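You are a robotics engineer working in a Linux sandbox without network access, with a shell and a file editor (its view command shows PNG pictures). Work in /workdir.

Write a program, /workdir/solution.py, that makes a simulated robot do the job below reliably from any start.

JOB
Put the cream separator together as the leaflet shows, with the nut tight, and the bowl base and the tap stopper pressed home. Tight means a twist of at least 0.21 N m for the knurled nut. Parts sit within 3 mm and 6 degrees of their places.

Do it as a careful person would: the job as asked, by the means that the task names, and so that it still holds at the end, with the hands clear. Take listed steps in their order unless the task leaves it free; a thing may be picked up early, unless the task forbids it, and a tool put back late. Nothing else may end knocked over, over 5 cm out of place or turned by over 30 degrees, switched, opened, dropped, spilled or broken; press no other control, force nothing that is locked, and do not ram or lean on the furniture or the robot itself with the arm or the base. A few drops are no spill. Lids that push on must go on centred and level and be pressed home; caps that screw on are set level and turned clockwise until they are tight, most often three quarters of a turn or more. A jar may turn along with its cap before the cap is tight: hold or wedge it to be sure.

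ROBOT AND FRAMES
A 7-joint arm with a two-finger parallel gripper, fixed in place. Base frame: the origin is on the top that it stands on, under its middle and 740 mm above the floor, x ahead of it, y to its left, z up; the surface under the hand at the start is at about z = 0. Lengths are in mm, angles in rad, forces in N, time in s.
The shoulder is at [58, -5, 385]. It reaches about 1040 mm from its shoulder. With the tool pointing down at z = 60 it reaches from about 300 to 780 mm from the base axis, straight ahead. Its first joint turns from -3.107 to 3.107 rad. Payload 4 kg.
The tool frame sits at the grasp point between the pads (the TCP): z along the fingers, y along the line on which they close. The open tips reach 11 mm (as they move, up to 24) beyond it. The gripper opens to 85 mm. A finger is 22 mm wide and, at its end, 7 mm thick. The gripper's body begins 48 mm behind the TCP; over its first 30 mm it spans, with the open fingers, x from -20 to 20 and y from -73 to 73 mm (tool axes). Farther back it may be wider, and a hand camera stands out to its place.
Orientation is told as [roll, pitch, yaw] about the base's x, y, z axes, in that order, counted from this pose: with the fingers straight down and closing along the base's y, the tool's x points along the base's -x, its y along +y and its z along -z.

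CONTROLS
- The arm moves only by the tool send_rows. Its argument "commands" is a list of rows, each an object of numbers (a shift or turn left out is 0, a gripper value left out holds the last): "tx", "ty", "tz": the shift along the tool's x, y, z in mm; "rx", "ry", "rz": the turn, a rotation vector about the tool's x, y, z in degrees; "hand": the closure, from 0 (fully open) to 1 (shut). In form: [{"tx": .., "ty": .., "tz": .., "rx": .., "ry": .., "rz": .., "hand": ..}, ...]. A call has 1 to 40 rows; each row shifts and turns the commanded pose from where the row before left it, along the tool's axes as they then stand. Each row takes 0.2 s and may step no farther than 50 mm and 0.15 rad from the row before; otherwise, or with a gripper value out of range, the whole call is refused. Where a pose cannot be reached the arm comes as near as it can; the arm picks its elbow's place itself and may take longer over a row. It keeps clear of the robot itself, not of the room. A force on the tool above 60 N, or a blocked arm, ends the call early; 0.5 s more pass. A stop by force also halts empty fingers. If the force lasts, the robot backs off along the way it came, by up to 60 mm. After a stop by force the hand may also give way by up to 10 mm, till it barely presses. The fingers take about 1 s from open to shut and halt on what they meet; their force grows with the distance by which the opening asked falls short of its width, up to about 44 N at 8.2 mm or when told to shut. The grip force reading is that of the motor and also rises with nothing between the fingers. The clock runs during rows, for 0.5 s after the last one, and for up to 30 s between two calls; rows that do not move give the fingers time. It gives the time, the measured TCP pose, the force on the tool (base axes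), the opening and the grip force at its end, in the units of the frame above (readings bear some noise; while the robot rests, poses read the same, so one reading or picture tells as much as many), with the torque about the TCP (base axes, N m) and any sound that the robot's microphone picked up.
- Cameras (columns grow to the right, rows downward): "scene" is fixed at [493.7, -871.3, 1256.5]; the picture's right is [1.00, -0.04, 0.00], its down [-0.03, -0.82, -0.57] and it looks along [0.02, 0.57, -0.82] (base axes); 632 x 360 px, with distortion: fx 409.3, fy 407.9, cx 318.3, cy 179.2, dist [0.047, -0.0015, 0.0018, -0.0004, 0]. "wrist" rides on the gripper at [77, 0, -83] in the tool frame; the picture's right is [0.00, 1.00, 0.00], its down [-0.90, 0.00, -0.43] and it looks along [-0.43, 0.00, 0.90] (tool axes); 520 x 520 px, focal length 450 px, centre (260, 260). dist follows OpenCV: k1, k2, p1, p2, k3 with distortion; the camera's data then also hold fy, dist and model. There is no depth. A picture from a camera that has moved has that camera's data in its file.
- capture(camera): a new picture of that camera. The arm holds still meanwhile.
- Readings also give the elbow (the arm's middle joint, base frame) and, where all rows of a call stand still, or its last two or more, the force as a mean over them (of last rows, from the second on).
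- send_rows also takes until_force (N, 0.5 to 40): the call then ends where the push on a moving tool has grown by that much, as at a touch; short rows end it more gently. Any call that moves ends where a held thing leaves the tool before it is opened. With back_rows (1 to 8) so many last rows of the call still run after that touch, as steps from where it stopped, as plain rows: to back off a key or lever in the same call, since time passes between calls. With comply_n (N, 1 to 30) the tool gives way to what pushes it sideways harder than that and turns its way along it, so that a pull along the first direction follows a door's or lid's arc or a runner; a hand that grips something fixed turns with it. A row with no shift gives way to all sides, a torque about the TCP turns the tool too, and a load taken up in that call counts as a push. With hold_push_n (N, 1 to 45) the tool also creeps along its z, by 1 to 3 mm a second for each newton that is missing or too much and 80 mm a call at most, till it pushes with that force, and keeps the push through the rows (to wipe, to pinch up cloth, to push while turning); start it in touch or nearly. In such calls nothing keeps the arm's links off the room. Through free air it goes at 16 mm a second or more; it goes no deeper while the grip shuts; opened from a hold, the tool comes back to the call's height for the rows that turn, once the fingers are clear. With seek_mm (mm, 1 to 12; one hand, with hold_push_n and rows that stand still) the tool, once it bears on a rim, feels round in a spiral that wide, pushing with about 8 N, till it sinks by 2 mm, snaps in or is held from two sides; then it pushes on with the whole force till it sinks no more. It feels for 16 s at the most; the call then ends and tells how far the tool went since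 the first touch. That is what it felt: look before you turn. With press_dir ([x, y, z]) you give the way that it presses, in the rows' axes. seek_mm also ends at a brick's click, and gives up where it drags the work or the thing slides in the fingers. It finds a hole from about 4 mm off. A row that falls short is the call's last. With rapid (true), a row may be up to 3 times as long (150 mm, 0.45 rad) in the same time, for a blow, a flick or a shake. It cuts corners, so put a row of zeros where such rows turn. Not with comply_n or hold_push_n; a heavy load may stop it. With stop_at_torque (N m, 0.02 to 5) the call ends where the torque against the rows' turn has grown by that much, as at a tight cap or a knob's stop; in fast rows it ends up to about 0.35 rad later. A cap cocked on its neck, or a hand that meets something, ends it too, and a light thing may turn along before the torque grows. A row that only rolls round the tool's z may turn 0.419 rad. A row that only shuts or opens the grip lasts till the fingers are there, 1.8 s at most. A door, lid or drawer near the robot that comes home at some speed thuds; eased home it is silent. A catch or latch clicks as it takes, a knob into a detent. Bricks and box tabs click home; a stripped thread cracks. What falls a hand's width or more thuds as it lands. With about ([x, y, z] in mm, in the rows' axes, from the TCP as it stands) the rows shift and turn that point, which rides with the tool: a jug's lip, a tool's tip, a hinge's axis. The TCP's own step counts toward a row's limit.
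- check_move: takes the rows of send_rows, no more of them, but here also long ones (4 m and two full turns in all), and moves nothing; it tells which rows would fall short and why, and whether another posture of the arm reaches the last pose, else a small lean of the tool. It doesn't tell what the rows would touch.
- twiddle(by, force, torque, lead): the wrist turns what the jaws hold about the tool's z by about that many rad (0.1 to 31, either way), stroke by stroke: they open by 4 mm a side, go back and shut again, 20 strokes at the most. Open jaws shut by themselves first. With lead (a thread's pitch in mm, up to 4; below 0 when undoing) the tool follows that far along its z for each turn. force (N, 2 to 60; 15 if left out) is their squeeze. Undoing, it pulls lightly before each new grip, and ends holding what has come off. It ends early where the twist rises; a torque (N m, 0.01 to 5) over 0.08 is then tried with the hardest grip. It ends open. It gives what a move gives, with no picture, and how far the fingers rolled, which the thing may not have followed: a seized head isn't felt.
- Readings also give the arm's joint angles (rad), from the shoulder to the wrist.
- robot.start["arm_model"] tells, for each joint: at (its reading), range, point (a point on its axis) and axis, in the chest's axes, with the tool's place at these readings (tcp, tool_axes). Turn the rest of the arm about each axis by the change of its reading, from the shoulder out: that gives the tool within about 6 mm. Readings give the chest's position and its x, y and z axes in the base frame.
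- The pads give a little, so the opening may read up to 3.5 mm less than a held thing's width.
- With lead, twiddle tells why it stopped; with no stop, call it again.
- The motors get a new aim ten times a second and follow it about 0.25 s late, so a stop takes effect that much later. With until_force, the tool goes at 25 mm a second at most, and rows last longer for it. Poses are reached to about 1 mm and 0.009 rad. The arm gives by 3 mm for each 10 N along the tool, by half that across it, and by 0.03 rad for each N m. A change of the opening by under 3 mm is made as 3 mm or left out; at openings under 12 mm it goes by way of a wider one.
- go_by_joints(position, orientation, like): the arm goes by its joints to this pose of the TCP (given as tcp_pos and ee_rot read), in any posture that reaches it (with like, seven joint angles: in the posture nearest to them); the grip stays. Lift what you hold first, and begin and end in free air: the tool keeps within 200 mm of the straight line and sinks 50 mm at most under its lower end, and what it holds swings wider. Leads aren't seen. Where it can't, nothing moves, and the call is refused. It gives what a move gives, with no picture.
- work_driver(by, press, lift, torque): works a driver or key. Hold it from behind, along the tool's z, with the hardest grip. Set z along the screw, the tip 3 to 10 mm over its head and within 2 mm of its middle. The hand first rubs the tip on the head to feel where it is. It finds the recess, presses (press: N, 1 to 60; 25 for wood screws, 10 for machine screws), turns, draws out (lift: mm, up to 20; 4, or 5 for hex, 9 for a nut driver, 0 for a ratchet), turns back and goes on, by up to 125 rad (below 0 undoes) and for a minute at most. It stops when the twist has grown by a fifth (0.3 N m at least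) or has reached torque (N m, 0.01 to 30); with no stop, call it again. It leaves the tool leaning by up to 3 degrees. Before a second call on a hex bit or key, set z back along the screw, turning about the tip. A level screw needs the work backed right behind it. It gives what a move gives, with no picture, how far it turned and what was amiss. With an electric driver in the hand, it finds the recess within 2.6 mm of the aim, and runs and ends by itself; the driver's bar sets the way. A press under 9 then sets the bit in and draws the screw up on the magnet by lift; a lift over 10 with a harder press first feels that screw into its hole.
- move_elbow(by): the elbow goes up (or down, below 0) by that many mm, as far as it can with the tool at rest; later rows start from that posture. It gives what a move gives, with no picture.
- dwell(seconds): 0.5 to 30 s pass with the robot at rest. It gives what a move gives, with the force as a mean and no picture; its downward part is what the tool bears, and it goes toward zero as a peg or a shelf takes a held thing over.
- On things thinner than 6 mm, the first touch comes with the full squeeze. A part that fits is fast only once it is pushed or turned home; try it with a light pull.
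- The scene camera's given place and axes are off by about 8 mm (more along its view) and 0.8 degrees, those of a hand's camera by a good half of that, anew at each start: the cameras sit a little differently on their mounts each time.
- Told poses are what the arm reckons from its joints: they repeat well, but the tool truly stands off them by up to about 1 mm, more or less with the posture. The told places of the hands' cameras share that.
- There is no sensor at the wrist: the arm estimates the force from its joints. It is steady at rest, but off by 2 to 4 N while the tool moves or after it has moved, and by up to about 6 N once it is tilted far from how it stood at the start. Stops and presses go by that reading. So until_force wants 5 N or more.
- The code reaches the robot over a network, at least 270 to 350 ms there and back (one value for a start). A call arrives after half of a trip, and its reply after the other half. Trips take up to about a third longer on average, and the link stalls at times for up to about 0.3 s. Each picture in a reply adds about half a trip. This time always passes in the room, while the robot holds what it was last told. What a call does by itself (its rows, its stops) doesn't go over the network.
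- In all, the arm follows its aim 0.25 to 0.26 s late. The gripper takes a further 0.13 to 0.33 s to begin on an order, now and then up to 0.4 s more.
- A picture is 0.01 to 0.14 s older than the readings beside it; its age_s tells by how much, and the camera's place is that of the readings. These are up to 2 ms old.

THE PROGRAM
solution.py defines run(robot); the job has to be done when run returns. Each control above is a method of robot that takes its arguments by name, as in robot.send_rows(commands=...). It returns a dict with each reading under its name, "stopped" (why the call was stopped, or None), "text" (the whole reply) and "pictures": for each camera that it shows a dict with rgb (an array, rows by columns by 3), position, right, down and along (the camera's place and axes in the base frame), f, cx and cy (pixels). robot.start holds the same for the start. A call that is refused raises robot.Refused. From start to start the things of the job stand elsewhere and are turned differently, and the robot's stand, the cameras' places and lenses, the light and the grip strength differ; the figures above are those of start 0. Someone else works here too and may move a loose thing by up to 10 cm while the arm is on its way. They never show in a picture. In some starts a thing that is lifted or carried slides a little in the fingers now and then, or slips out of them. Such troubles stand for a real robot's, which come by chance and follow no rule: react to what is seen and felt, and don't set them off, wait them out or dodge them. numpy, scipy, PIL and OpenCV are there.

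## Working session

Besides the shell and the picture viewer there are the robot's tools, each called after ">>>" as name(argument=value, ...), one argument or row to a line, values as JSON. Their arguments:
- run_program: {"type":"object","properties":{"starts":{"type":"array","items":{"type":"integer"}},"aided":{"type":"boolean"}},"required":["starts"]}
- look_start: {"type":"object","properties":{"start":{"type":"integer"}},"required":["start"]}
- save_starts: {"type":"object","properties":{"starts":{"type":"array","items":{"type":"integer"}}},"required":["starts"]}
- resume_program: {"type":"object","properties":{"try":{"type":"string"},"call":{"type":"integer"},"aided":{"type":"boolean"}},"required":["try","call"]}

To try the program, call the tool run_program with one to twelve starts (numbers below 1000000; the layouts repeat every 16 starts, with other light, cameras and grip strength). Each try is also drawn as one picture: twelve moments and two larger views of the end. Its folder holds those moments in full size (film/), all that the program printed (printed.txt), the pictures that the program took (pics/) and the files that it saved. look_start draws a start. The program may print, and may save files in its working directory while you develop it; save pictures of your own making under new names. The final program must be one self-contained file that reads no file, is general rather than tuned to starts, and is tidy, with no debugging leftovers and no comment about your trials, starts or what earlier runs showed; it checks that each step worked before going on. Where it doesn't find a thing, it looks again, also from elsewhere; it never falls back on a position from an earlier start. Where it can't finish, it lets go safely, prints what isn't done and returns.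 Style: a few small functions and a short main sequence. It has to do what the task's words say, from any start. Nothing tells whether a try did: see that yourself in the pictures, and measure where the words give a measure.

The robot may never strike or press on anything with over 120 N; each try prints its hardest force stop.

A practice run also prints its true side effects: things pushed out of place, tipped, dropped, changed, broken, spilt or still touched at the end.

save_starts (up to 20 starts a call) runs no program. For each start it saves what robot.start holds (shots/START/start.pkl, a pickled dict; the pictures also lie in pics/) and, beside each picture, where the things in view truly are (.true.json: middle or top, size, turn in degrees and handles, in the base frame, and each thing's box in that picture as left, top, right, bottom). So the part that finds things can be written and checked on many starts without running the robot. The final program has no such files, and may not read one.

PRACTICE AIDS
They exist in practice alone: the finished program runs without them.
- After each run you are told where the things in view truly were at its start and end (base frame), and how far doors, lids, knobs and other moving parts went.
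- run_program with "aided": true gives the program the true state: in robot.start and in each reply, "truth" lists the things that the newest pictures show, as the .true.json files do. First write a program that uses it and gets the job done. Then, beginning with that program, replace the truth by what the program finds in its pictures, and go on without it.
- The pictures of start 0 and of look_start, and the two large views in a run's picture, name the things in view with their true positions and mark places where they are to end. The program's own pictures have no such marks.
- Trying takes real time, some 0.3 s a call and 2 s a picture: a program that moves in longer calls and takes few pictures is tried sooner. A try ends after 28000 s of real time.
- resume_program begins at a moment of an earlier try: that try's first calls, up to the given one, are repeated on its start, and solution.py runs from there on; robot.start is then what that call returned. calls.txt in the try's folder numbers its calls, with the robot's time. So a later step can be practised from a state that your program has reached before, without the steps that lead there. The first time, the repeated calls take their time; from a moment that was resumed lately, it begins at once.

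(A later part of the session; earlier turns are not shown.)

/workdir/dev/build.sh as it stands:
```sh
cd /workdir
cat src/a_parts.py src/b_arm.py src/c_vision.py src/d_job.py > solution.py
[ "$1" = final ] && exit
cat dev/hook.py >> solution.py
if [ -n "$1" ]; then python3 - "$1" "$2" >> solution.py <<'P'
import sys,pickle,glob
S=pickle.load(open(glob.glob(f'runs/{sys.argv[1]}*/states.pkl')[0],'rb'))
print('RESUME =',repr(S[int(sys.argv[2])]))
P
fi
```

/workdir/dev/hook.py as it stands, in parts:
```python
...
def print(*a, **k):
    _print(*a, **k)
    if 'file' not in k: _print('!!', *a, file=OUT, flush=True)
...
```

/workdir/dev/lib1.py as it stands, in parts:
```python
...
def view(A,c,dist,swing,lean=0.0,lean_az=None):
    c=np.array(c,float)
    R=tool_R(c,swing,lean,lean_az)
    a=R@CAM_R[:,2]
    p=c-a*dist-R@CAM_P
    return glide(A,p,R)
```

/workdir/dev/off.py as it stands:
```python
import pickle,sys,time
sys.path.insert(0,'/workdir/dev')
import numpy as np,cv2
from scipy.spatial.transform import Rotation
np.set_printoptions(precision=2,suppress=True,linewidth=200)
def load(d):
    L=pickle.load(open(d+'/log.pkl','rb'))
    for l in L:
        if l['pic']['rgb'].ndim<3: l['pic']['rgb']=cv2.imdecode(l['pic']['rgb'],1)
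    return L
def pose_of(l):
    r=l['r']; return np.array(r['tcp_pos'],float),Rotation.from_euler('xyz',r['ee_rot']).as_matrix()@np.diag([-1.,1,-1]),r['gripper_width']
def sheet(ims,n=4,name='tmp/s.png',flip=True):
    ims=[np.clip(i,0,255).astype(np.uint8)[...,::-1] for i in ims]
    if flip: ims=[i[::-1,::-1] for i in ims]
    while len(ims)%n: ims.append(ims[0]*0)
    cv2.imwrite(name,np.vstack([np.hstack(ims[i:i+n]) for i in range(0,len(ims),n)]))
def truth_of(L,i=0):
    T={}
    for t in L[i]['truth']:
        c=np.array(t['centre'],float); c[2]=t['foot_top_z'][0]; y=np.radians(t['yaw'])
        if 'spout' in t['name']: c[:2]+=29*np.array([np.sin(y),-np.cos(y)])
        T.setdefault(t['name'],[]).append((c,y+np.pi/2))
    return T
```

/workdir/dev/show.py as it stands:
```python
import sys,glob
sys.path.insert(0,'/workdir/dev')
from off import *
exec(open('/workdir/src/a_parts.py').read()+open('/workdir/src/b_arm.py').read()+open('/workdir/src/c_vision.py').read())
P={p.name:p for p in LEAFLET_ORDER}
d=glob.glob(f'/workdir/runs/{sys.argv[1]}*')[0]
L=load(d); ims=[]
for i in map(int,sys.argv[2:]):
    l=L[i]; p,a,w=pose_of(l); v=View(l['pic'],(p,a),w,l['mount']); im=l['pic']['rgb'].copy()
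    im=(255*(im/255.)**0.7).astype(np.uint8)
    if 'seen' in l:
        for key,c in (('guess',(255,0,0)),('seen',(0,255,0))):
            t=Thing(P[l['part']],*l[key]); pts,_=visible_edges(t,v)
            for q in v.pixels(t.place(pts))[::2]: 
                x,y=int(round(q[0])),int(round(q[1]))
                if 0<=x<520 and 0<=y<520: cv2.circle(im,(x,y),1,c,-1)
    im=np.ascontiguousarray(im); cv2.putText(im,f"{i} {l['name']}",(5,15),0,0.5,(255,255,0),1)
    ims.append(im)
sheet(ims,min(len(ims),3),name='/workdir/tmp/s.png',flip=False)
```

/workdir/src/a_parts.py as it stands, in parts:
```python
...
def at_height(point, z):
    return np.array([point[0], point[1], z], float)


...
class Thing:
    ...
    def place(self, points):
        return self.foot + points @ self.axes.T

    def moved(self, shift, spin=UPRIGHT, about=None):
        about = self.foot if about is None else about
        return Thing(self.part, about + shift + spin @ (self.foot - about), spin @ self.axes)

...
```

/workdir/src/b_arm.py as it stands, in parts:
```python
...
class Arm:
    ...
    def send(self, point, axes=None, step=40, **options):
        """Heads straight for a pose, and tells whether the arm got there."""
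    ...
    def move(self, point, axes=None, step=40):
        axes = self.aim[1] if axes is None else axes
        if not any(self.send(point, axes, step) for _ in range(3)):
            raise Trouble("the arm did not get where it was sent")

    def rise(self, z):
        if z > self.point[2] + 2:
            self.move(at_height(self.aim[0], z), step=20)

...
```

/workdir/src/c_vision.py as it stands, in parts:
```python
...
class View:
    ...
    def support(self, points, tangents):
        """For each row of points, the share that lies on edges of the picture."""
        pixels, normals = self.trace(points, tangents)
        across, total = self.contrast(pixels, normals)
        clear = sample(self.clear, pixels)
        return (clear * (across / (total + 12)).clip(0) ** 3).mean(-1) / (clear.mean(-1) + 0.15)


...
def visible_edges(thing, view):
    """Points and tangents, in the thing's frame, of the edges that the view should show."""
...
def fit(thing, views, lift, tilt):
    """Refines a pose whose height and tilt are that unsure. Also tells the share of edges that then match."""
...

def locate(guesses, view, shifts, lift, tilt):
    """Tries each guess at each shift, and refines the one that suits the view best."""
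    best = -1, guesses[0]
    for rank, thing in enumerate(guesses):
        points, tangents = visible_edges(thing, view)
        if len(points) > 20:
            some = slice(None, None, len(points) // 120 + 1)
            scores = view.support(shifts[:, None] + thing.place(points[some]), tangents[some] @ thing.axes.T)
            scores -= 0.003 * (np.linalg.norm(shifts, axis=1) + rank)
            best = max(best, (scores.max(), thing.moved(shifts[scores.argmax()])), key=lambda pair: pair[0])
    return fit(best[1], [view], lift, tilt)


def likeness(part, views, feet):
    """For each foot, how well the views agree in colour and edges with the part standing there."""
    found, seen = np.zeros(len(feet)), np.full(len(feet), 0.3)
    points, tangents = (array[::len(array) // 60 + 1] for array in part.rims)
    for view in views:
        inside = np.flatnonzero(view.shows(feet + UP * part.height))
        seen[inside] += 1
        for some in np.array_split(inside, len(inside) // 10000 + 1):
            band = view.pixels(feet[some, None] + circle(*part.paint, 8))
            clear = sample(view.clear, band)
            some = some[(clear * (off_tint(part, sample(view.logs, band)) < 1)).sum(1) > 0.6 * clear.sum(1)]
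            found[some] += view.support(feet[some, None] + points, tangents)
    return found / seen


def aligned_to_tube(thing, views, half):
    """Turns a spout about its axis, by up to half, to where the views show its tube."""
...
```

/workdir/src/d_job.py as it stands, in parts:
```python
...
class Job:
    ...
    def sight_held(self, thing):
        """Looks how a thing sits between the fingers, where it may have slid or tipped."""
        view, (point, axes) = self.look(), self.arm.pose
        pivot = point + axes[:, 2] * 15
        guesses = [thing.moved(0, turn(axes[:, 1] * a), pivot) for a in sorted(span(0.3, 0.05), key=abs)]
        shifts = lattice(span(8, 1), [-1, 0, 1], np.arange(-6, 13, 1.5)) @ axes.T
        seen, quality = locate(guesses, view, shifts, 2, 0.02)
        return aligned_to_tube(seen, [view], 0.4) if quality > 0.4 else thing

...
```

```bash
cd /workdir; sed -i 's/{str(r.get(.stopped.))\[:170\]}/{str(r.get("stopped"))[:75]}/' dev/hook.py; cat runs/027_start0/dev.txt | sed 's/the commanded pose now.*//; s/stopped in row/row/; s/the force on the tool changed by as much as was asked/force/' | cut -c1-200 | grep -v '^loose'
```

```text
housing [512.3  45.8  -0.5] front -45 mount [  4.1   3.3  -4.2 -10.    4.2  14.1]
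== bowl base #44 t=80.7 real=76 cpu=14
  [20] #47 sight q=0.78 d=[ 0.  -0.2  0. ] dtool=[ 0.   0.2 -0. ] dturn=[-0.  0.  0.] foot=[672.   45.5  -0. ] 
  [21] #50 sight q=0.76 d=[-0.2  0.1  0. ] dtool=[-0.2 -0.1 -0. ] dturn=[ 0. -0. -0.] foot=[671.8  45.6  -0. ] 
  picked cost=0.0 swing=-0.02 lean=0 side=1 hold=(0, 90) w=14.0 j=[0.105, 1.061, 0.068, 1.18, -0.077, 0.906, 0.033]
  [22] #55 sight_held q=0.61 d=[ 4.6 -1.  -0.3] dtool=[4.6 1.2 0.3] dturn=[ 0.2  3.5 -0. ] foot=[511.7  46.  114.6] 
    #57 send_rows [('until_force', 7)] p=[508.4, 46.3, 140.4] F=[0.2, -1.0, -0.2] w=14.0 heard=None  row 7: force; 
  lowered ok=True swing=-0.05 lean=0.06 dz=2.3 F=[0.2, -1.0, -0.2]
  [23] #61 inspect q=0.95 d=[ 0.2 -0.1  2.7] dtool=[ 0.2  0.1 -2.7] dturn=[0.  0.2 0. ] foot=[512.3  45.8  55.2] 
  inspected off=[-0.1 -0.   2.7] turn=[0.  0.2 0. ]
    #65 send_rows [('until_force', 40)] p=[513.4, 46.0, 169.1] F=[-1.9, -1.1, 2.9] w=0.0 heard=snap  row 6: force; 
== sealing ring #65 t=128.2 real=116 cpu=15
  [24] #70 sight q=0.81 d=[-0.  -0.2 -0. ] dtool=[-0.1  0.1 -0.1] dturn=[0. 0. 0.] foot=[ 332.7 -416.3   18. ] err [-0.3 -0.3 -0. ] truetilt 0
  [25] #73 sight q=0.73 d=[0.  0.3 0. ] dtool=[ 0.1 -0.2  0.1] dturn=[0. 0. 0.] foot=[ 332.8 -416.    18. ] err [-0.2 -0.   0. ] truetilt 0
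  picked cost=56.1 swing=1.83 lean=0.85 side=1 hold=(34, 4) w=5.2 j=[-1.642, 1.513, -0.778, 0.965, 0.115, 1.295, 2.114]
  [26] #79 sight_held q=0.81 d=[-1.9 -3.6  2. ] dtool=[-1.1 -1.1 -4.2] dturn=[-0.5  0.4 -0. ] foot=[510.9  41.7 167.6] err [-1.1 -0.3  0.6] truetilt 2
    #81 send_rows [('until_force', 7)] p=[544.0, 30.9, 90.3] F=[-1.5, -0.5, 1.3] w=5.2 heard=None  row 12: force; 
  lowered ok=True swing=1.31 lean=0.86 dz=9.1 F=[-1.5, -0.5, 1.3]
  [27] #86 inspect q=0.68 d=[ 0.1 -1.  -1.3] dtool=[0.  1.  1.3] dturn=[1.7 3.1 0. ] foot=[512.2  44.9  59.1] err [-0.6 -1.1 -1.9] truetilt 0
  inspected off=[-0.1 -0.9 -1.3] turn=[1.7 3.1 0. ]
== milk distributor #86 t=170.5 real=164 cpu=15
  [28] #89 sight q=0.91 d=[ 0.1 -0.1  0. ] dtool=[ 0.1  0.1 -0. ] dturn=[-0.  0. -0.] foot=[424.  104.5  -0. ] err [-0.  -0.5 -0.5] truetilt 0
  [29] #92 sight q=0.69 d=[-0.1 -0.1 -0. ] dtool=[-0.1  0.1  0. ] dturn=[ 0.  0. -0.] foot=[423.9 104.4  -0.1] err [-0.1 -0.6 -0.6] truetilt 0
  picked cost=1.2 swing=-0.23 lean=0 side=1 hold=(0, 55) w=19.9 j=[0.351, 0.812, 0.099, 2.096, -0.291, 0.246, 0.054]
  [30] #97 sight_held q=0.62 d=[ 0.7 -0.7  0.7] dtool=[ 0.7  0.7 -0.7] dturn=[-0.3  0.5  0. ] foot=[512.9  45.1 164.1] err [-0.8 -0.8 -0.4] truetilt 0
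    #99 send_rows [('until_force', 7)] p=[512.3, 46.4, 125.2] F=[-0.5, -0.9, 1.1] w=19.9 heard=None  row 11: force; 
  lowered ok=True swing=-0.05 lean=0.01 dz=1.2 F=[-0.5, -0.9, 1.1]
  [31] #104 inspect q=0.64 d=[0.2 0.5 0.8] dtool=[ 0.3 -0.5 -0.8] dturn=[ 0.   0.4 -0. ] foot=[512.2  46.3  66.3] err [-0.6 -0.7 -0.2] truetilt 0
  inspected off=[-0.1  0.5  0.8] turn=[ 0.   0.4 -0. ]
== bowl disc #104 t=203.4 real=201 cpu=16
  [32] #107 sight q=0.80 d=[-0.3 -0.5 -0. ] dtool=[-0.3  0.5  0. ] dturn=[-0.  0.  0.] foot=[ 544.9 -188.    20. ] err [-1.1 -1.  -0. ] truetilt 0
  [33] #110 sight q=0.69 d=[ 0.1  0.1 -0. ] dtool=[ 0.1 -0.1  0. ] dturn=[-0.  0. -0.] foot=[ 545.  -187.9   20. ] err [-1.  -0.9 -0. ] truetilt 0
  picked cost=41.5 swing=0.42 lean=0 side=1 hold=(0, 2) w=58.1 j=[-0.269, 1.0, 0.166, 1.592, -0.253, 0.571, 0.63]
  [34] #115 sight_held q=0.82 d=[-0.2 -0.2 -0.6] dtool=[-0.2  0.2  0.6] dturn=[ 0.3  1.1 -0. ] foot=[512.9  46.4 172.7] err [-1.  -0.6 -0.4] truetilt 0
    #117 send_rows [('until_force', 7)] p=[512.7, 45.9, 113.4] F=[-0.2, -0.4, 0.1] w=49.3 heard=None  row 9: the held thing left the tool; the commanded pose is now the measured one
!! bowl disc: it slipped out of the fingers
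    #118 send_rows [] p=[512.7, 45.9, 113.3] F=[-0.2, -0.4, 0.1] w=60.5 heard=thud, thud, thud  None
  [43] #142 sight q=0.87 d=[-0.1 -0.3  0. ] dtool=[ 0.3  0.2 -0. ] dturn=[ 0. -0.  0.] foot=[ 436.5 -195.    20. ] err [-0.5 -0.   0. ] truetilt 0
  [44] #145 sight q=0.81 d=[-0.2 -0.3  0. ] dtool=[ 0.2  0.3 -0. ] dturn=[0. 0. 0.] foot=[ 436.2 -195.3   20. ] err [-0.8 -0.3  0. ] truetilt 0
  picked cost=42.3 swing=-0.78 lean=0 side=1 hold=(0, 2) w=59.8 j=[-0.194, 0.937, 0.417, 1.955, -0.885, 0.438, 0.028]
  [45] #150 sight_held q=0.84 d=[0.2 0.4 0.5] dtool=[ 0.2 -0.4 -0.5] dturn=[ 0.3  0.7 -0. ] foot=[512.4  45.8 173.5] err [-0.5 -0.3 -0.5] truetilt 0
    #152 send_rows [('until_force', 7)] p=[511.9, 45.2, 96.9] F=[-1.0, 0.0, 1.0] w=59.8 heard=None  row 11: force; 
  lowered ok=True swing=-0.05 lean=0.01 dz=8.6 F=[-1.0, 0.0, 1.0]
  [46] #157 inspect q=0.68 d=[ 0.3 -0.3  1.1] dtool=[ 0.3  0.3 -1.1] dturn=[-0.1  0.3 -0. ] foot=[512.7  45.5  74.1] err [-0.3 -0.5  0.1] truetilt 0
  inspected off=[ 0.3 -0.3  1.1] turn=[-0.1  0.3 -0. ]
== bowl disc #157 t=312.3 real=317 cpu=28
  [47] #161 sight q=0.86 d=[ 0.1 -0.4 -0. ] dtool=[0.1 0.4 0. ] dturn=[ 0.  0. -0.] foot=[ 493. -246.   20.] err [ 0. -1. -0.] truetilt 0
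  [48] #164 sight q=0.67 d=[-0.   0.3 -0. ] dtool=[-0.  -0.3  0. ] dturn=[-0.  0.  0.] foot=[ 493.  -245.7   20. ] err [ 0.  -0.7 -0. ] truetilt 0
  picked cost=15.4 swing=0.57 lean=0 side=1 hold=(0, 2) w=58.1 j=[-0.379, 0.977, 0.227, 1.677, -0.374, 0.531, 0.881]
  [49] #170 sight_held q=0.82 d=[-1.2 -0.4 -0.8] dtool=[-1.3  0.3  0.8] dturn=[ 0.1  1.  -0. ] foot=[510.7  45.9 171.4] err [-1.2 -1.1 -0.6] truetilt 0
    #172 send_rows [('until_force', 7)] p=[513.1, 46.2, 96.9] F=[-1.5, -1.4, 1.9] w=58.1 heard=None  row 10: force; 
  lowered ok=True swing=-0.05 lean=0.02 dz=2.1 F=[-1.5, -1.4, 1.9]
  [50] #177 inspect q=0.70 d=[1.1 0.2 1.5] dtool=[ 1.1 -0.  -1.5] dturn=[-0.2  0.5  0. ] foot=[513.4  46.   78.4] err [-0.5 -0.   0.4] truetilt 1
  inspected off=[1.1 0.2 1.5] turn=[-0.2  0.5  0. ]
== bowl disc #177 t=349.2 real=360 cpu=30
  [51] #181 sight q=0.86 d=[ 0.  -0.4 -0. ] dtool=[0.  0.4 0. ] dturn=[0. 0. 0.] foot=[ 384.3 -253.    20. ] err [-0.7  0.   0. ] truetilt 0
  [52] #184 sight q=0.79 d=[ 0.  -0.2 -0. ] dtool=[0.  0.2 0. ] dturn=[-0.  0.  0.] foot=[ 384.4 -253.2   20. ] err [-0.6 -0.2  0. ] truetilt 0
  picked cost=6.4 swing=0.71 lean=0 side=1 hold=(0, 2) w=58.1 j=[-0.564, 0.892, 0.143, 1.979, -0.387, 0.298, 1.08]
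  [53] #190 sight_held q=0.82 d=[-0.   0.1  0.3] dtool=[-0.  -0.1 -0.3] dturn=[-0.4  0.7 -0. ] foot=[510.9  46.  171.8] err [-1.  -0.9 -0.2] truetilt 1
    #192 send_rows [('until_force', 7)] p=[512.8, 45.6, 98.9] F=[-2.0, 0.1, 0.7] w=58.1 heard=None  row 10: force; 
  lowered ok=True swing=-0.05 lean=0.01 dz=1.3 F=[-2.0, 0.1, 0.7]
  [54] #197 inspect q=0.67 d=[ 0.1 -0.4  1.4] dtool=[ 0.   0.5 -1.4] dturn=[-0.2  0.6  0. ] foot=[512.4  45.4  82.2] err [-0.5 -0.6  0.2] truetilt 0
  inspected off=[ 0.1 -0.5  1.4] turn=[-0.2  0.6  0. ]
== bowl disc #197 t=385.2 real=402 cpu=31
  [55] #201 sight q=0.84 d=[-0.  -0.5 -0. ] dtool=[-0.   0.5  0. ] dturn=[0. 0. 0.] foot=[ 440.8 -304.    20. ] err [-0.2 -1.   0. ] truetilt 0
  [56] #204 sight q=0.72 d=[-0.1 -0.1 -0. ] dtool=[-0.1  0.1  0. ] dturn=[-0.  0.  0.] foot=[ 440.7 -304.    20. ] err [-0.3 -1.   0. ] truetilt 0
  picked cost=4.4 swing=0.72 lean=0 side=1 hold=(0, 2) w=58.1 j=[-0.534, 0.963, 0.218, 1.721, -0.377, 0.494, 1.047]
  [57] #210 sight_held q=0.84 d=[-0.8  0.1 -1.1] dtool=[-0.8 -0.2  1.1] dturn=[-0.   0.9  0. ] foot=[511.2  46.4 171.9] err [-0.6 -0.6 -1.1] truetilt 0
    #212 send_rows [('until_force', 7)] p=[512.5, 45.7, 102.9] F=[-2.1, 0.8, 0.9] w=58.1 heard=None  row 10: force; 
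  lowered ok=True swing=-0.05 lean=0.02 dz=0.3 F=[-2.1, 0.8, 0.9]
  [58] #217 inspect q=0.67 d=[ 0.4 -0.4  1.1] dtool=[ 0.4  0.5 -1.1] dturn=[ 0.   0.5 -0. ] foot=[512.7  45.4  85.8] err [-0.2 -0.6 -0.2] truetilt 0
  inspected off=[ 0.4 -0.4  1.1] turn=[ 0.   0.5 -0. ]
== bowl disc #217 t=420.8 real=445 cpu=32
  [59] #221 sight q=0.90 d=[-0.2 -0.4  0. ] dtool=[ 0.2  0.4 -0. ] dturn=[0. 0. 0.] foot=[ 331.9 -310.9   20. ] err [-1.1  0.1  0. ] truetilt 0
  [60] #224 sight q=0.79 d=[ 0.1 -0.1  0.1] dtool=[ 0.1  0.  -0.1] dturn=[0. 0. 0.] foot=[ 332.  -311.    20.1] err [-1.   0.   0.1] truetilt 0
  picked cost=3.8 swing=-0.15 lean=0 side=1 hold=(0, 2) w=58.1 j=[-0.618, 0.916, 0.34, 1.976, -0.77, 0.387, 0.572]
  [61] #230 sight_held q=0.82 d=[-0.7 -0.6 -0.5] dtool=[-0.8  0.5  0.5] dturn=[-0.3  0.8 -0. ] foot=[511.9  45.2 171.6] err [-1.  -0.8 -0.4] truetilt 0
    #232 send_rows [('until_force', 7)] p=[512.8, 45.8, 106.4] F=[-0.9, 0.5, 0.4] w=58.1 heard=None  row 9: force; 
  lowered ok=True swing=-0.05 lean=0.01 dz=0.8 F=[-0.9, 0.5, 0.4]
  [62] #237 inspect q=0.72 d=[ 0.1 -0.1  1.4] dtool=[ 0.1  0.1 -1.4] dturn=[-0.1  0.5 -0. ] foot=[512.4  45.7  90. ] err [-0.6 -0.3 -0. ] truetilt 0
  inspected off=[ 0.1 -0.1  1.4] turn=[-0.1  0.5 -0. ]
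== bowl disc #237 t=457.8 real=493 cpu=34
  [63] #241 sight q=0.92 d=[-0.2 -0.4  0. ] dtool=[ 0.4  0.2 -0. ] dturn=[ 0. -0. -0.] foot=[ 388.4 -361.8   20. ] err [-0.6 -0.8  0. ] truetilt 0
  [64] #244 sight q=0.82 d=[0.  0.1 0.1] dtool=[-0.1  0.  -0.1] dturn=[ 0. -0. -0.] foot=[ 388.4 -361.7   20.1] err [-0.6 -0.7  0.1] truetilt 0
  picked cost=3.8 swing=-0.95 lean=0 side=1 hold=(0, 2) w=59.8 j=[-0.463, 1.038, 0.602, 1.724, -0.897, 0.675, -0.206]
  [65] #250 sight_held q=0.84 d=[-0.8 -0.2 -0.2] dtool=[-0.8  0.1  0.2] dturn=[ 0.8  0.8 -0. ] foot=[512.2  45.5 170.7] err [-0.7 -0.6 -0.3] truetilt 1
    #252 send_rows [('until_force', 7)] p=[513.7, 46.3, 110.8] F=[-1.4, -0.9, 0.1] w=59.8 heard=None  row 9: force; 
  lowered ok=True swing=-0.04 lean=0.02 dz=0.4 F=[-1.4, -0.9, 0.1]
  [66] #257 inspect q=0.75 d=[0.9 0.  1.5] dtool=[ 0.9  0.1 -1.5] dturn=[-0.3  1.  -0. ] foot=[513.2  45.8  94. ] err [-0.7 -0.2  0. ] truetilt 1
  inspected off=[ 0.9 -0.   1.5] turn=[-0.3  1.  -0. ]
== bowl disc #257 t=493.7 real=539 cpu=35
!! Stopped because the bowl disc could not be put in. Not done: bowl disc, top disc, bowl hood, knurled nut, milk spout, cream spout, float chamber, float, milk tank, tap stopper.
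end #365 t=706.2 real=740 cpu=87
```

```bash
cd /workdir && sed -n 110,121p runs/027_start0/calls.txt; ls runs/027_start0 runs/027_start0/film; python3 dev/show.py 027 33 34 45; cp solution.py tmp/sol_bak.py; cat > solution.py <<'P'
import numpy as np, pickle
def run(robot):
    print(robot.start['tcp_pos'], robot.start['gripper_width'], robot.start['clock'])
    z=robot.start['tcp_pos'][2]
    r=robot.send_rows(commands=[{'tz':10}]*5, until_force=7)
    print(r['tcp_pos'], r['gripper_width'], r['stopped'])
    for i in range(8):
        r=robot.send_rows(commands=[{'tz':4}], until_force=7)
        print(r['tcp_pos'], r['gripper_width'], r['ft_force'], r['grip_force'], r['stopped'], r.get('heard'))
        c=robot.capture(camera='wrist')
        print([(t['centre'],t['tilt']) for t in c['truth'] if t['name']=='bowl disc' and t['centre'][2]>50])
P
```

```text
110 217.2 s capture
111 219.5 s send_rows
112 221.1 s send_rows
113 223.3 s send_rows
114 225.7 s send_rows
115 226.0 s capture
116 227.3 s send_rows
117 231.1 s send_rows
118 232.5 s send_rows
119 234.1 s send_rows
120 236.1 s send_rows
121 237.5 s send_rows
runs/027_start0:
calls.txt
dev.txt
film
film.png
log.pkl
pics
printed.txt
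solution.py
states.pkl

runs/027_start0/film:
00_0s.png
01_29s.png
02_54s.png
03_103s.png
04_130s.png
05_163s.png
06_203s.png
07_260s.png
08_334s.png
09_462s.png
10_577s.png
11_706s.png
```

View /workdir/tmp/s.png

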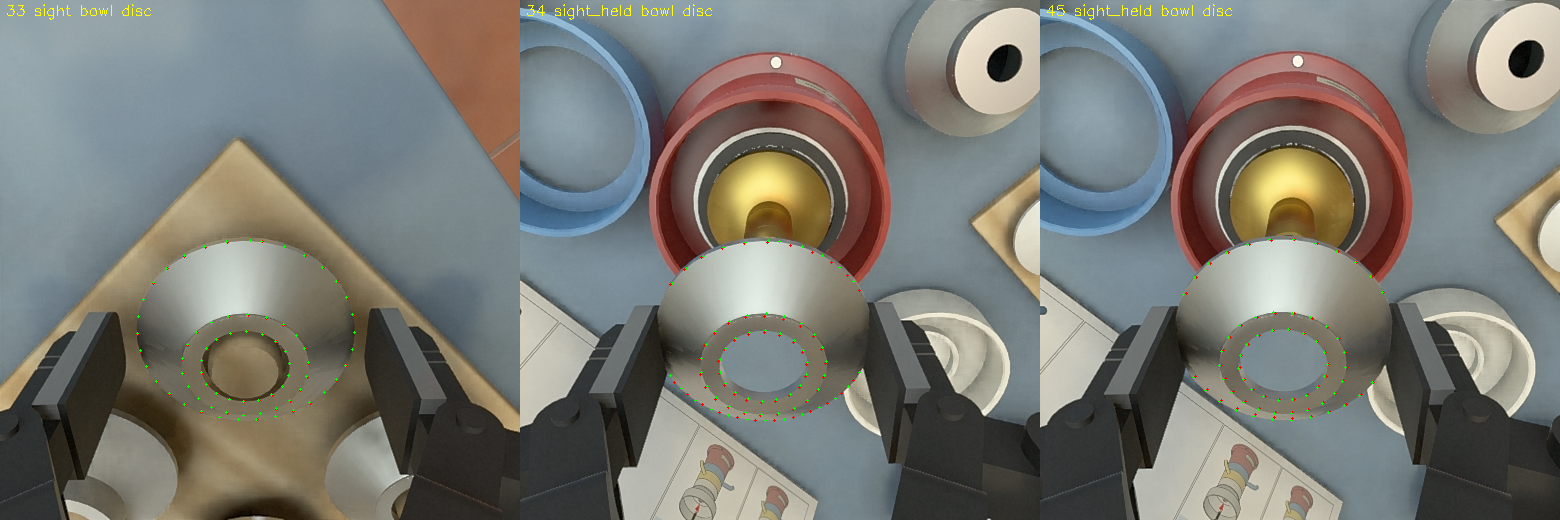

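>>> resume_program(
  try="027_start0",
  call=116,
  aided=true,
)

```text
start 0: the program ran to its end; ended at 242 s after 17 calls; force stops 0; side effects: sep disc4 is still touched; picture: runs/028_start0/film.png
truly, at the start (base frame, mm): sealing ring middle [333.0, -416.0, 20.0], turned 48.0 degrees; milk distributor middle [424.0, 105.0, 28.0], turned 39.0 degrees; bowl disc middle [389.0, -361.0, 27.0], turned 48.0 degrees; bowl disc middle [441.0, -303.0, 27.0], turned 48.0 degrees; bowl disc middle [493.0, -245.0, 27.0], turned 48.0 degrees; bowl disc middle [546.0, -187.0, 27.0], turned 48.0 degrees; bowl disc middle [333.0, -311.0, 27.0], turned 48.0 degrees; bowl disc middle [385.0, -253.0, 27.0], turned 48.0 degrees; bowl disc middle [437.0, -195.0, 27.0], turned 48.0 degrees; top disc middle [489.0, -137.0, 31.0], turned 48.0 degrees; bowl hood middle [584.0, -52.0, 34.0], turned 51.0 degrees; milk spout middle [567.0, 176.0, 21.0], turned -72.0 degrees; cream spout middle [765.0, 391.0, 23.0], turned 140.0 degrees; float chamber middle [381.0, -66.0, 19.0], turned 47.0 degrees; float middle [901.0, 200.0, 12.0], turned 141.0 degrees; milk tank middle [244.0, -152.0, 37.0], turned 47.0 degrees
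truly, at the end (base frame, mm): sealing ring middle [513.0, 46.0, 63.0], turned 85.0 degrees; milk distributor middle [513.0, 46.0, 94.0], turned 38.0 degrees; bowl disc middle [389.0, -361.0, 27.0], turned 48.0 degrees; bowl disc middle [441.0, -303.0, 27.0], turned 48.0 degrees; bowl disc middle [493.0, -245.0, 27.0], turned 48.0 degrees; bowl disc middle [515.0, 46.0, 98.0], turned 48.0 degrees; bowl disc middle [333.0, -311.0, 27.0], turned 48.0 degrees; bowl disc middle [385.0, -253.0, 27.0], turned 48.0 degrees; bowl disc middle [437.0, -195.0, 27.0], turned 48.0 degrees; top disc middle [489.0, -137.0, 31.0], turned 48.0 degrees; bowl hood middle [584.0, -52.0, 34.0], turned 51.0 degrees; milk spout middle [567.0, 176.0, 21.0], turned -72.0 degrees; cream spout middle [765.0, 391.0, 23.0], turned 140.0 degrees; float chamber middle [381.0, -66.0, 19.0], turned 47.0 degrees; float middle [901.0, 200.0, 12.0], turned 141.0 degrees; milk tank middle [244.0, -152.0, 37.0], turned 47.0 degrees
[512.5, 46.5, 189.2] 58.1 227.3
[513.4, 45.6, 139.3] 58.1 None
[513.8, 45.7, 135.5] 58.1 [-0.2, -0.9, 1.4] 42.4 None None
[([515.0, 46.0, 127.0], 1)]
[514.2, 45.6, 131.1] 58.1 [0.3, -1.2, 1.0] 43.0 None None
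[([515.0, 46.0, 122.0], 1)]
[514.2, 45.6, 127.6] 58.1 [0.2, -0.9, 1.0] 42.7 None None
[([515.0, 46.0, 118.0], 1)]
[513.7, 45.8, 123.2] 58.1 [-1.0, 0.0, 1.5] 42.9 None None
[([515.0, 46.0, 114.0], 1)]
[514.0, 46.1, 119.7] 58.1 [-1.7, -0.2, 0.2] 42.7 None None
[([515.0, 46.0, 111.0], 1)]
[514.1, 46.0, 115.3] 58.1 [-3.5, 1.0, 0.6] 43.1 None None
[([515.0, 46.0, 106.0], 1)]
[513.8, 45.9, 111.5] 58.1 [-4.4, 0.9, 1.7] 42.6 None None
[([515.0, 46.0, 102.0], 1)]
[513.9, 45.9, 107.4] 58.1 [-4.9, 0.7, 1.3] 42.4 None None
[([515.0, 46.0, 98.0], 1)]
```

```bash
cd /workdir && cat src/a_parts.py src/b_arm.py > solution.py; cat >> solution.py <<'P'
def run(robot):
    arm=Arm(robot); p0,a0=arm.pose
    for off in [(0,0),(0,0),(-1,-1),(-2,0),(0,2),(0,-2),(2,0),(-4,0),(0,4),(0,-4),(3,0),(-6,0),(0,6)]:
        p=np.array([512.5+off[0],45.8+off[1],189.])
        arm.move(p,a0)
        arm.send(at_height(p,90),step=10,until_force=7)
        r=arm.reply
        c=robot.capture(camera='wrist')
        print(off,r['tcp_pos'], r['gripper_width'], r['ft_force'], str(r['stopped'])[:50], r.get('heard'),[(t['centre'],t['tilt']) for t in c['truth'] if t['name']=='bowl disc' and t['centre'][2]>50])
        if r['gripper_width']<52: break
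        arm.rise(189)
P
```

```text
(no output)
```

>>> resume_program(
  try="027_start0",
  call=116,
  aided=true,
)

```text
start 0: the program ran to its end; ended at 323 s after 52 calls; force stops 0; side effects: sep disc4 is still touched; picture: runs/029_start0/film.png
truly, at the start (base frame, mm): sealing ring middle [333.0, -416.0, 20.0], turned 48.0 degrees; milk distributor middle [424.0, 105.0, 28.0], turned 39.0 degrees; bowl disc middle [389.0, -361.0, 27.0], turned 48.0 degrees; bowl disc middle [441.0, -303.0, 27.0], turned 48.0 degrees; bowl disc middle [493.0, -245.0, 27.0], turned 48.0 degrees; bowl disc middle [546.0, -187.0, 27.0], turned 48.0 degrees; bowl disc middle [333.0, -311.0, 27.0], turned 48.0 degrees; bowl disc middle [385.0, -253.0, 27.0], turned 48.0 degrees; bowl disc middle [437.0, -195.0, 27.0], turned 48.0 degrees; top disc middle [489.0, -137.0, 31.0], turned 48.0 degrees; bowl hood middle [584.0, -52.0, 34.0], turned 51.0 degrees; milk spout middle [567.0, 176.0, 21.0], turned -72.0 degrees; cream spout middle [765.0, 391.0, 23.0], turned 140.0 degrees; float chamber middle [381.0, -66.0, 19.0], turned 47.0 degrees; float middle [901.0, 200.0, 12.0], turned 141.0 degrees; milk tank middle [244.0, -152.0, 37.0], turned 47.0 degrees
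truly, at the end (base frame, mm): sealing ring middle [513.0, 46.0, 63.0], turned 85.0 degrees; milk distributor middle [514.0, 46.0, 94.0], turned 35.0 degrees; bowl disc middle [389.0, -361.0, 27.0], turned 48.0 degrees; bowl disc middle [441.0, -303.0, 27.0], turned 48.0 degrees; bowl disc middle [493.0, -245.0, 27.0], turned 48.0 degrees; bowl disc middle [513.0, 53.0, 181.0], turned 48.0 degrees; bowl disc middle [333.0, -311.0, 27.0], turned 48.0 degrees; bowl disc middle [385.0, -253.0, 27.0], turned 48.0 degrees; bowl disc middle [437.0, -195.0, 27.0], turned 48.0 degrees; top disc middle [489.0, -137.0, 31.0], turned 48.0 degrees; bowl hood middle [584.0, -52.0, 34.0], turned 51.0 degrees; milk spout middle [567.0, 176.0, 21.0], turned -72.0 degrees; cream spout middle [765.0, 391.0, 23.0], turned 140.0 degrees; float chamber middle [381.0, -66.0, 19.0], turned 47.0 degrees; float middle [901.0, 200.0, 12.0], turned 141.0 degrees; milk tank middle [244.0, -152.0, 37.0], turned 47.0 degrees
(0, 0) [512.7, 45.8, 96.9] 58.1 [-0.9, 0.2, 0.3] stopped in row 10: the force on the tool changed b None [([513.0, 46.0, 88.0], 1)]
(0, 0) [512.7, 45.0, 96.9] 58.1 [0.0, -0.7, 1.4] stopped in row 10: the force on the tool changed b None [([513.0, 45.0, 88.0], 1)]
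(-1, -1) [511.5, 44.7, 97.1] 58.1 [-2.2, 1.3, 1.8] stopped in row 10: the force on the tool changed b None [([512.0, 45.0, 88.0], 1)]
(-2, 0) [510.8, 45.9, 97.1] 58.1 [-2.7, 0.1, 0.8] stopped in row 10: the force on the tool changed b None [([512.0, 46.0, 88.0], 1)]
(0, 2) [512.6, 47.0, 96.9] 58.1 [-0.4, 0.8, 1.3] stopped in row 10: the force on the tool changed b None [([513.0, 47.0, 88.0], 1)]
(0, -2) [512.2, 43.5, 127.0] 58.1 [-2.7, 0.7, 1.3] stopped in row 8: the force on the tool changed by None [([513.0, 44.0, 118.0], 1)]
(2, 0) [513.7, 45.7, 96.9] 58.1 [-2.7, -0.4, 0.0] stopped in row 10: the force on the tool changed b None [([515.0, 46.0, 88.0], 1)]
(-4, 0) [509.4, 45.4, 126.7] 58.1 [-0.9, -1.0, 0.8] stopped in row 7: the force on the tool changed by None [([510.0, 46.0, 118.0], 1)]
(0, 4) [511.5, 48.6, 126.9] 58.1 [-1.7, -0.3, 1.9] stopped in row 8: the force on the tool changed by None [([512.0, 49.0, 118.0], 1)]
(0, -4) [512.2, 41.7, 127.1] 58.1 [-0.3, -0.1, 0.2] stopped in row 8: the force on the tool changed by None [([513.0, 42.0, 118.0], 1)]
(3, 0) [515.4, 45.6, 126.9] 58.1 [-1.4, -0.1, 1.2] stopped in row 7: the force on the tool changed by None [([516.0, 46.0, 118.0], 1)]
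(-6, 0) [507.5, 45.9, 126.5] 58.1 [-0.7, -0.2, -1.0] stopped in row 8: the force on the tool changed by None [([508.0, 46.0, 118.0], 2)]
(0, 6) [511.4, 50.8, 140.1] 58.1 [-1.1, -1.0, 1.0] stopped in row 6: the force on the tool changed by None [([512.0, 51.0, 132.0], 0)]
```

```bash
cd /workdir && cat > solution.py <<'P'
def run(robot):
    print(robot.start['text'][:1500])
    c=robot.capture(camera='wrist')
    print([(t['centre'],t['tilt']) for t in c['truth'] if t['name']=='bowl disc'])
    c=robot.capture(camera='scene')
    print([(t['centre'],t['tilt']) for t in c['truth'] if t['name']=='bowl disc'])
P
```

```text
(no output)
```

>>> resume_program(
  try="027_start0",
  call=117,
  aided=true,
)

```text
start 0: the program ran to its end; ended at 232 s after 2 calls; force stops 0; side effects: sep disc4 on the floor; picture: runs/030_start0/film.png
truly, at the start (base frame, mm): sealing ring middle [333.0, -416.0, 20.0], turned 48.0 degrees; milk distributor middle [424.0, 105.0, 28.0], turned 39.0 degrees; bowl disc middle [389.0, -361.0, 27.0], turned 48.0 degrees; bowl disc middle [441.0, -303.0, 27.0], turned 48.0 degrees; bowl disc middle [493.0, -245.0, 27.0], turned 48.0 degrees; bowl disc middle [546.0, -187.0, 27.0], turned 48.0 degrees; bowl disc middle [333.0, -311.0, 27.0], turned 48.0 degrees; bowl disc middle [385.0, -253.0, 27.0], turned 48.0 degrees; bowl disc middle [437.0, -195.0, 27.0], turned 48.0 degrees; top disc middle [489.0, -137.0, 31.0], turned 48.0 degrees; bowl hood middle [584.0, -52.0, 34.0], turned 51.0 degrees; milk spout middle [567.0, 176.0, 21.0], turned -72.0 degrees; cream spout middle [765.0, 391.0, 23.0], turned 140.0 degrees; float chamber middle [381.0, -66.0, 19.0], turned 47.0 degrees; float middle [901.0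, 200.0, 12.0], turned 141.0 degrees; milk tank middle [244.0, -152.0, 37.0], turned 47.0 degrees
truly, at the end (base frame, mm): sealing ring middle [513.0, 46.0, 63.0], turned -107.0 degrees; milk distributor middle [513.0, 46.0, 94.0], turned -148.0 degrees; bowl disc middle [389.0, -361.0, 27.0], turned 48.0 degrees; bowl disc middle [441.0, -303.0, 27.0], turned 48.0 degrees; bowl disc middle [493.0, -245.0, 27.0], turned 48.0 degrees; bowl disc middle [903.0, -362.0, -694.0], turned -101.0 degrees; bowl disc middle [333.0, -311.0, 27.0], turned 48.0 degrees; bowl disc middle [385.0, -253.0, 27.0], turned 48.0 degrees; bowl disc middle [437.0, -195.0, 27.0], turned 48.0 degrees; top disc middle [489.0, -137.0, 31.0], turned 48.0 degrees; bowl hood middle [584.0, -52.0, 34.0], turned 51.0 degrees; milk spout middle [567.0, 176.0, 21.0], turned -72.0 degrees; cream spout middle [765.0, 391.0, 23.0], turned 140.0 degrees; float chamber middle [381.0, -66.0, 19.0], turned 47.0 degrees; float middle [901.0, 200.0, 12.0], turned 141.0 degrees; milk tank middle [244.0, -152.0, 37.0], turned 47.0 degrees
clock: 231.1
tcp_pos: [512.6, 45.9, 113.3]
ee_rot: [0.007, 0.016, -3.084]
ft_force: [-0.2, -0.4, 0.1]
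moment: [-0.01, 0.1, 0.08]
gripper_width: 49.3
grip_force: 0.1
joint angles: [0.244, 0.757, 0.209, 1.852, -0.265, 0.543, 0.192]
elbow: [343.1, 65.3, 690.0]
joints allow a turn about the tool's z of: [4.014, -4.014]
chest position: [0.0, 0.0, 384.8]
chest axes: [[1.0, 0.0, 0.0], [0.0, 1.0, 0.0], [0.0, 0.0, 1.0]]
stopped in row 9: the held thing left the tool; the commanded pose is now the measured one
[([389.0, -361.0, 27.0], 0), ([441.0, -303.0, 27.0], 0), ([493.0, -245.0, 27.0], 0), ([912.0, 141.0, 30.0], 96), ([333.0, -311.0, 27.0], 0), ([385.0, -253.0, 27.0], 0), ([437.0, -195.0, 27.0], 0)]
[([389.0, -361.0, 27.0], 0), ([441.0, -303.0, 27.0], 0), ([493.0, -245.0, 27.0], 0), ([1079.0, -51.0, -644.0], 100), ([333.0, -311.0, 27.0], 0), ([385.0, -253.0, 27.0], 0), ([437.0, -195.0, 27.0], 0)]
```

```bash
cd /workdir && python3 dev/show.py 027 21 22 27
```

```text
(no output)
```

View /workdir/tmp/s.png

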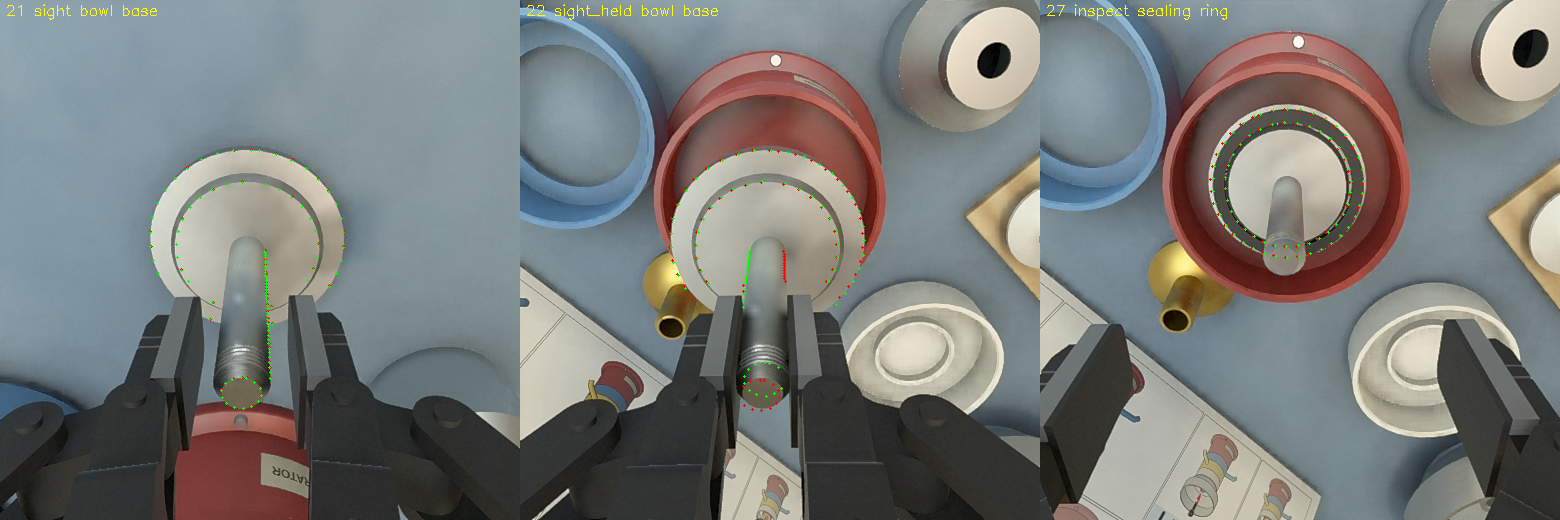

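```bash
cd /workdir && python3 - <<'P'
s=open('src/c_vision.py').read()
a=s.index("def locate("); b=s.index("def likeness(")
s=s[:a]+'''def locate(guesses, view, shifts, lift, tilt):
    """Tries each guess at each shift and refines the best. The first guess has the benefit of the doubt."""
    found = []
    for thing in guesses:
        points, tangents = visible_edges(thing, view)
        if len(points) > 20:
            some = slice(None, None, len(points) // 120 + 1)
            scores = view.support(shifts[:, None] + thing.place(points[some]), tangents[some] @ thing.axes.T)
            scores -= 0.003 * np.linalg.norm(shifts, axis=1)
            found.append((scores.max(), thing.moved(shifts[scores.argmax()])))
    first = fit(found[0][1] if found else guesses[0], [view], lift, tilt)
    others = [fit(thing, [view], lift, tilt) for _, thing in sorted(found[1:], key=lambda pair: -pair[0])[:3]]
    return max([first, *others], key=lambda result: result[1] + 0.06 * (result is first))


'''+s[b:]
open('src/c_vision.py','w').write(s)
s=open('src/d_job.py').read()
s=s.replace("seen, quality = locate(guesses, view, shifts, 2, 0.02)\n        return aligned_to_tube(seen, [view], 0.4) if","seen, quality = locate(guesses, view, shifts, 2, 0.01)\n        return aligned_to_tube(seen, [view], 0.4) if")
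open('src/d_job.py','w').write(s)
P
bash dev/build.sh 027 104 && python3 -c "import solution"; rm -f dev.txt
cat > dev/log.sh <<'P'
cat /workdir/runs/$1*/dev.txt | sed 's/the commanded pose now.*//; s/stopped in row/row/; s/the force on the tool changed by as much as was asked/force/; s/ dtool=\[[^]]*\]//; s/ j=\[.*//; s/send_rows //; s/heard=None//; s/until_force/uf/' | cut -c1-190
P
```

```text
(no output)
```

>>> resume_program(
  try="027_start0",
  call=104,
  aided=true,
)

```text
start 0: the program ran to its end; ended at 696 s after 266 calls; force stops 0; side effects: none; picture: runs/031_start0/film.png
truly, at the start (base frame, mm): sealing ring middle [333.0, -416.0, 20.0], turned 48.0 degrees; milk distributor middle [424.0, 105.0, 28.0], turned 39.0 degrees; bowl disc middle [389.0, -361.0, 27.0], turned 48.0 degrees; bowl disc middle [441.0, -303.0, 27.0], turned 48.0 degrees; bowl disc middle [493.0, -245.0, 27.0], turned 48.0 degrees; bowl disc middle [546.0, -187.0, 27.0], turned 48.0 degrees; bowl disc middle [333.0, -311.0, 27.0], turned 48.0 degrees; bowl disc middle [385.0, -253.0, 27.0], turned 48.0 degrees; bowl disc middle [437.0, -195.0, 27.0], turned 48.0 degrees; top disc middle [489.0, -137.0, 31.0], turned 48.0 degrees; bowl hood middle [584.0, -52.0, 34.0], turned 51.0 degrees; milk spout middle [567.0, 176.0, 21.0], turned -72.0 degrees; cream spout middle [765.0, 391.0, 23.0], turned 140.0 degrees; float chamber middle [381.0, -66.0, 19.0], turned 47.0 degrees; float middle [901.0, 200.0, 12.0], turned 141.0 degrees; milk tank middle [244.0, -152.0, 37.0], turned 47.0 degrees
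truly, at the end (base frame, mm): sealing ring middle [512.0, 46.0, 64.0], turned 85.0 degrees; bowl hood middle [513.0, 47.0, 100.0], turned 66.0 degrees; milk spout middle [567.0, 176.0, 21.0], turned -72.0 degrees; cream spout middle [765.0, 391.0, 23.0], turned 140.0 degrees; float chamber middle [381.0, -66.0, 19.0], turned 47.0 degrees; float middle [901.0, 200.0, 12.0], turned 141.0 degrees; milk tank middle [244.0, -152.0, 37.0], turned 47.0 degrees; bowl base middle [512.0, 46.0, 100.0], turned 30.0 degrees; knurled nut middle [512.0, 46.0, 149.0], turned 39.0 degrees; tap stopper middle [211.0, -296.0, 9.0], turned 7.0 degrees; cream separator leaflet middle [290.0, 208.0, 133.0], turned 45.0 degrees
knurled nut: it is not where it was
knurled nut: it is not where it was
knurled nut: it is not where it was
Stopped because the knurled nut could not be put in. Not done: knurled nut, milk spout, cream spout, float chamber, float, milk tank, tap stopper.
```

```bash
cd /workdir; bash dev/log.sh 031 | grep -v '^loose' | grep -v ' sight q' | tail -42; bash dev/log.sh 031 | tail -12
```

```text
  lowered ok=True swing=-0.05 lean=0.01 dz=0.6 F=[-1.4, 0.5, 1.1]
  [27] #136 inspect q=0.75 d=[0. 0. 1.] dturn=[-0.2  0.3 -0. ] foot=[512.4  45.8  97.4] err [-0.6 -0.1 -0.6] truetilt 0
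  inspected off=[0. 0. 1.] turn=[-0.2  0.3 -0. ]
== top disc #136 t=455.1 real=487 cpu=11
  picked cost=3.5 swing=-0.16 lean=0 side=1 hold=(0, 2) w=58.1
  [30] #147 sight_held q=0.80 d=[-0.2 -0.3 -0.5] dturn=[ 0.1  0.3 -0. ] foot=[512.6  45.8 172.7] err [-0.3 -0.2 -0.3] truetilt 0
    #149 [('uf', 7)] p=[512.9, 46.5, 119.2] F=[-1.9, -0.7, 1.1] w=58.1   row 8: force; th
  lowered ok=True swing=-0.05 lean=0.01 dz=1.7 F=[-1.9, -0.7, 1.1]
  [31] #154 inspect q=0.83 d=[0.4 0.6 1.6] dturn=[-0.5 -0.1  0. ] foot=[512.7  46.4 102.1] err [-0.3 -0.5  0.1] truetilt 1
  inspected off=[0.4 0.6 1.6] turn=[-0.5 -0.1  0. ]
== bowl hood #154 t=488.9 real=537 cpu=12
  picked cost=0.3 swing=-0.11 lean=0 side=1 hold=(0, 68) w=41.6
  [34] #165 sight_held q=0.74 d=[-1.  -0.6 -0.7] dturn=[ 0.2  0.1 -0. ] foot=[511.5  46.2 163.9] err [-0.5 -0.8 -0.1] truetilt 0
    #167 [('uf', 7)] p=[512.5, 46.3, 144.5] F=[-1.9, 0.1, 1.3] w=41.3   row 11: force; t
  lowered ok=True swing=-0.05 lean=-0.01 dz=-0.4 F=[-1.9, 0.1, 1.3]
  [35] #172 inspect q=0.82 d=[ 0.8 -0.   0.7] dturn=[0.  0.3 0. ] foot=[512.8  45.8  65.2] err [-0.  -1.2  0.2] truetilt 0
  inspected off=[ 0.5 -0.   0.7] turn=[0.  0.3 0. ]
== knurled nut #172 t=520.9 real=575 cpu=13
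  picked cost=0.7 swing=-0.07 lean=0.3 side=1 hold=(0, 11) w=29.7
  [38] #185 sight_held q=0.54 d=[ 2.5 -0.7  5.6] dturn=[-0. -0. -0.] foot=[514.4  45.1 170.3] 
    #187 [('uf', 7)] p=[504.7, 45.6, 170.1] F=[0.5, -0.1, -1.4] w=28.7   row 4: force; th
  lowered ok=False swing=-0.06 lean=0.31 dz=4.8 F=[0.5, -0.1, -1.4]
    #188 [] p=[503.7, 46.2, 194.7] F=[0.6, 0.6, -4.3] w=28.7 heard=pop  None
  [39] #189 sight_held q=0.50 d=[1.9 0.2 0. ] dturn=[-0. -0. -0.] foot=[513.8  46.1 171.4] 
    #191 [('uf', 7)] p=[502.7, 46.1, 172.5] F=[1.0, 0.7, -2.8] w=28.3   row 4: force; th
  lowered ok=False swing=-0.06 lean=0.31 dz=7.2 F=[1.0, 0.7, -2.8]
  [40] #193 sight_held q=0.48 d=[-0.9  0.2 -0.8] dturn=[ 0.  -0.1  0. ] foot=[511.   46.5 169.5] 
    #195 [('uf', 7)] p=[504.8, 45.7, 172.4] F=[-1.8, -0.8, -2.9] w=28.3   row 4: force; th
  lowered ok=False swing=-0.05 lean=0.30 dz=6.3 F=[-1.8, -0.8, -2.9]
  [41] #197 sight_held q=0.48 d=[-0.1 -1.2 -0.1] dturn=[-0. -0.  0.] foot=[513.6  45.3 169.4] 
    #199 [('uf', 7)] p=[504.4, 47.6, 172.6] F=[-0.7, -1.7, -2.8] w=28.3   row 4: force; th
  lowered ok=False swing=-0.05 lean=0.30 dz=6.3 F=[-0.7, -1.7, -2.8]
  [42] #201 sight_held q=0.49 d=[-1.3  1.1 -4.7] dturn=[-0.  -0.1 -0. ] foot=[511.5  48.8 164.8] 
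    #203 [('uf', 7)] p=[503.8, 46.6, 172.5] F=[0.6, 0.0, -3.0] w=28.3   row 3: force; th
  lowered ok=True swing=-0.06 lean=0.30 dz=1.6 F=[0.6, 0.0, -3.0]
  [43] #208 inspect q=0.70 d=[1.9 0.1 7.9] dturn=[-0.1  0.1  0. ] foot=[514.2  45.9 149.9] 
  inspected off=[1.9 0.1 7.9] turn=[-0.1  0.1  0. ]
!! knurled nut: it is not where it was
!! knurled nut: it is not where it was
!! knurled nut: it is not where it was
!! Stopped because the knurled nut could not be put in. Not done: knurled nut, milk spout, cream spout, float chamber, float, milk tank, tap stopper.
end #266 t=695.6 real=871 cpu=34
  inspected off=[1.9 0.1 7.9] turn=[-0.1  0.1  0. ]
  [44] #211 sight q=0.62 d=[-0.8 -2.6 -0. ] dturn=[-0. -0.  0.] foot=[513.4  43.3 149.9] 
  [45] #214 sight q=0.33 d=[ 0.9 -1.9 -0. ] dturn=[-0. -0.  0.] foot=[514.3  41.4 149.9] 
!! knurled nut: it is not where it was
loose 7/7 k tank[ 243 -152    0]  spout[539 166   0]  spout[784 412   0] hamber[381 -66   0] float[901 200   0] ed nut[ 270 -363    0] topper[ 220 -259   10]
  [54] #239 sight q=0.38 d=[ 3.7 -1.1  0. ] dturn=[-0.  0.  0.] foot=[ 273.9 -363.7    0. ] 
!! knurled nut: it is not where it was
loose 7/7 k tank[ 243 -152    0]  spout[539 166   0]  spout[784 412   0] hamber[381 -66   0] float[902 200   0] ed nut[ 275 -360    0] topper[ 218 -263    8]
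  [63] #263 sight q=0.37 d=[-1.  -1.6 -0. ] dturn=[-0. -0. -0.] foot=[ 274.1 -362.    -0. ] 
!! knurled nut: it is not where it was
!! Stopped because the knurled nut could not be put in. Not done: knurled nut, milk spout, cream spout, float chamber, float, milk tank, tap stopper.
end #266 t=695.6 real=871 cpu=34
```

```bash
cd /workdir && python3 dev/show.py 031 36 37 38 39 43 44; bash dev/log.sh 031 | grep -A3 'knurled nut #'
```

```text
== knurled nut #172 t=520.9 real=575 cpu=13
  [36] #176 sight q=0.85 d=[-0.2  0.  -0. ] dturn=[-0. -0.  0.] foot=[823.2  98.7   0. ] 
  [37] #179 sight q=0.59 d=[-0.1 -0.  -0. ] dturn=[ 0.  0. -0.] foot=[823.2  98.6   0. ] 
  picked cost=0.7 swing=-0.07 lean=0.3 side=1 hold=(0, 11) w=29.7
```

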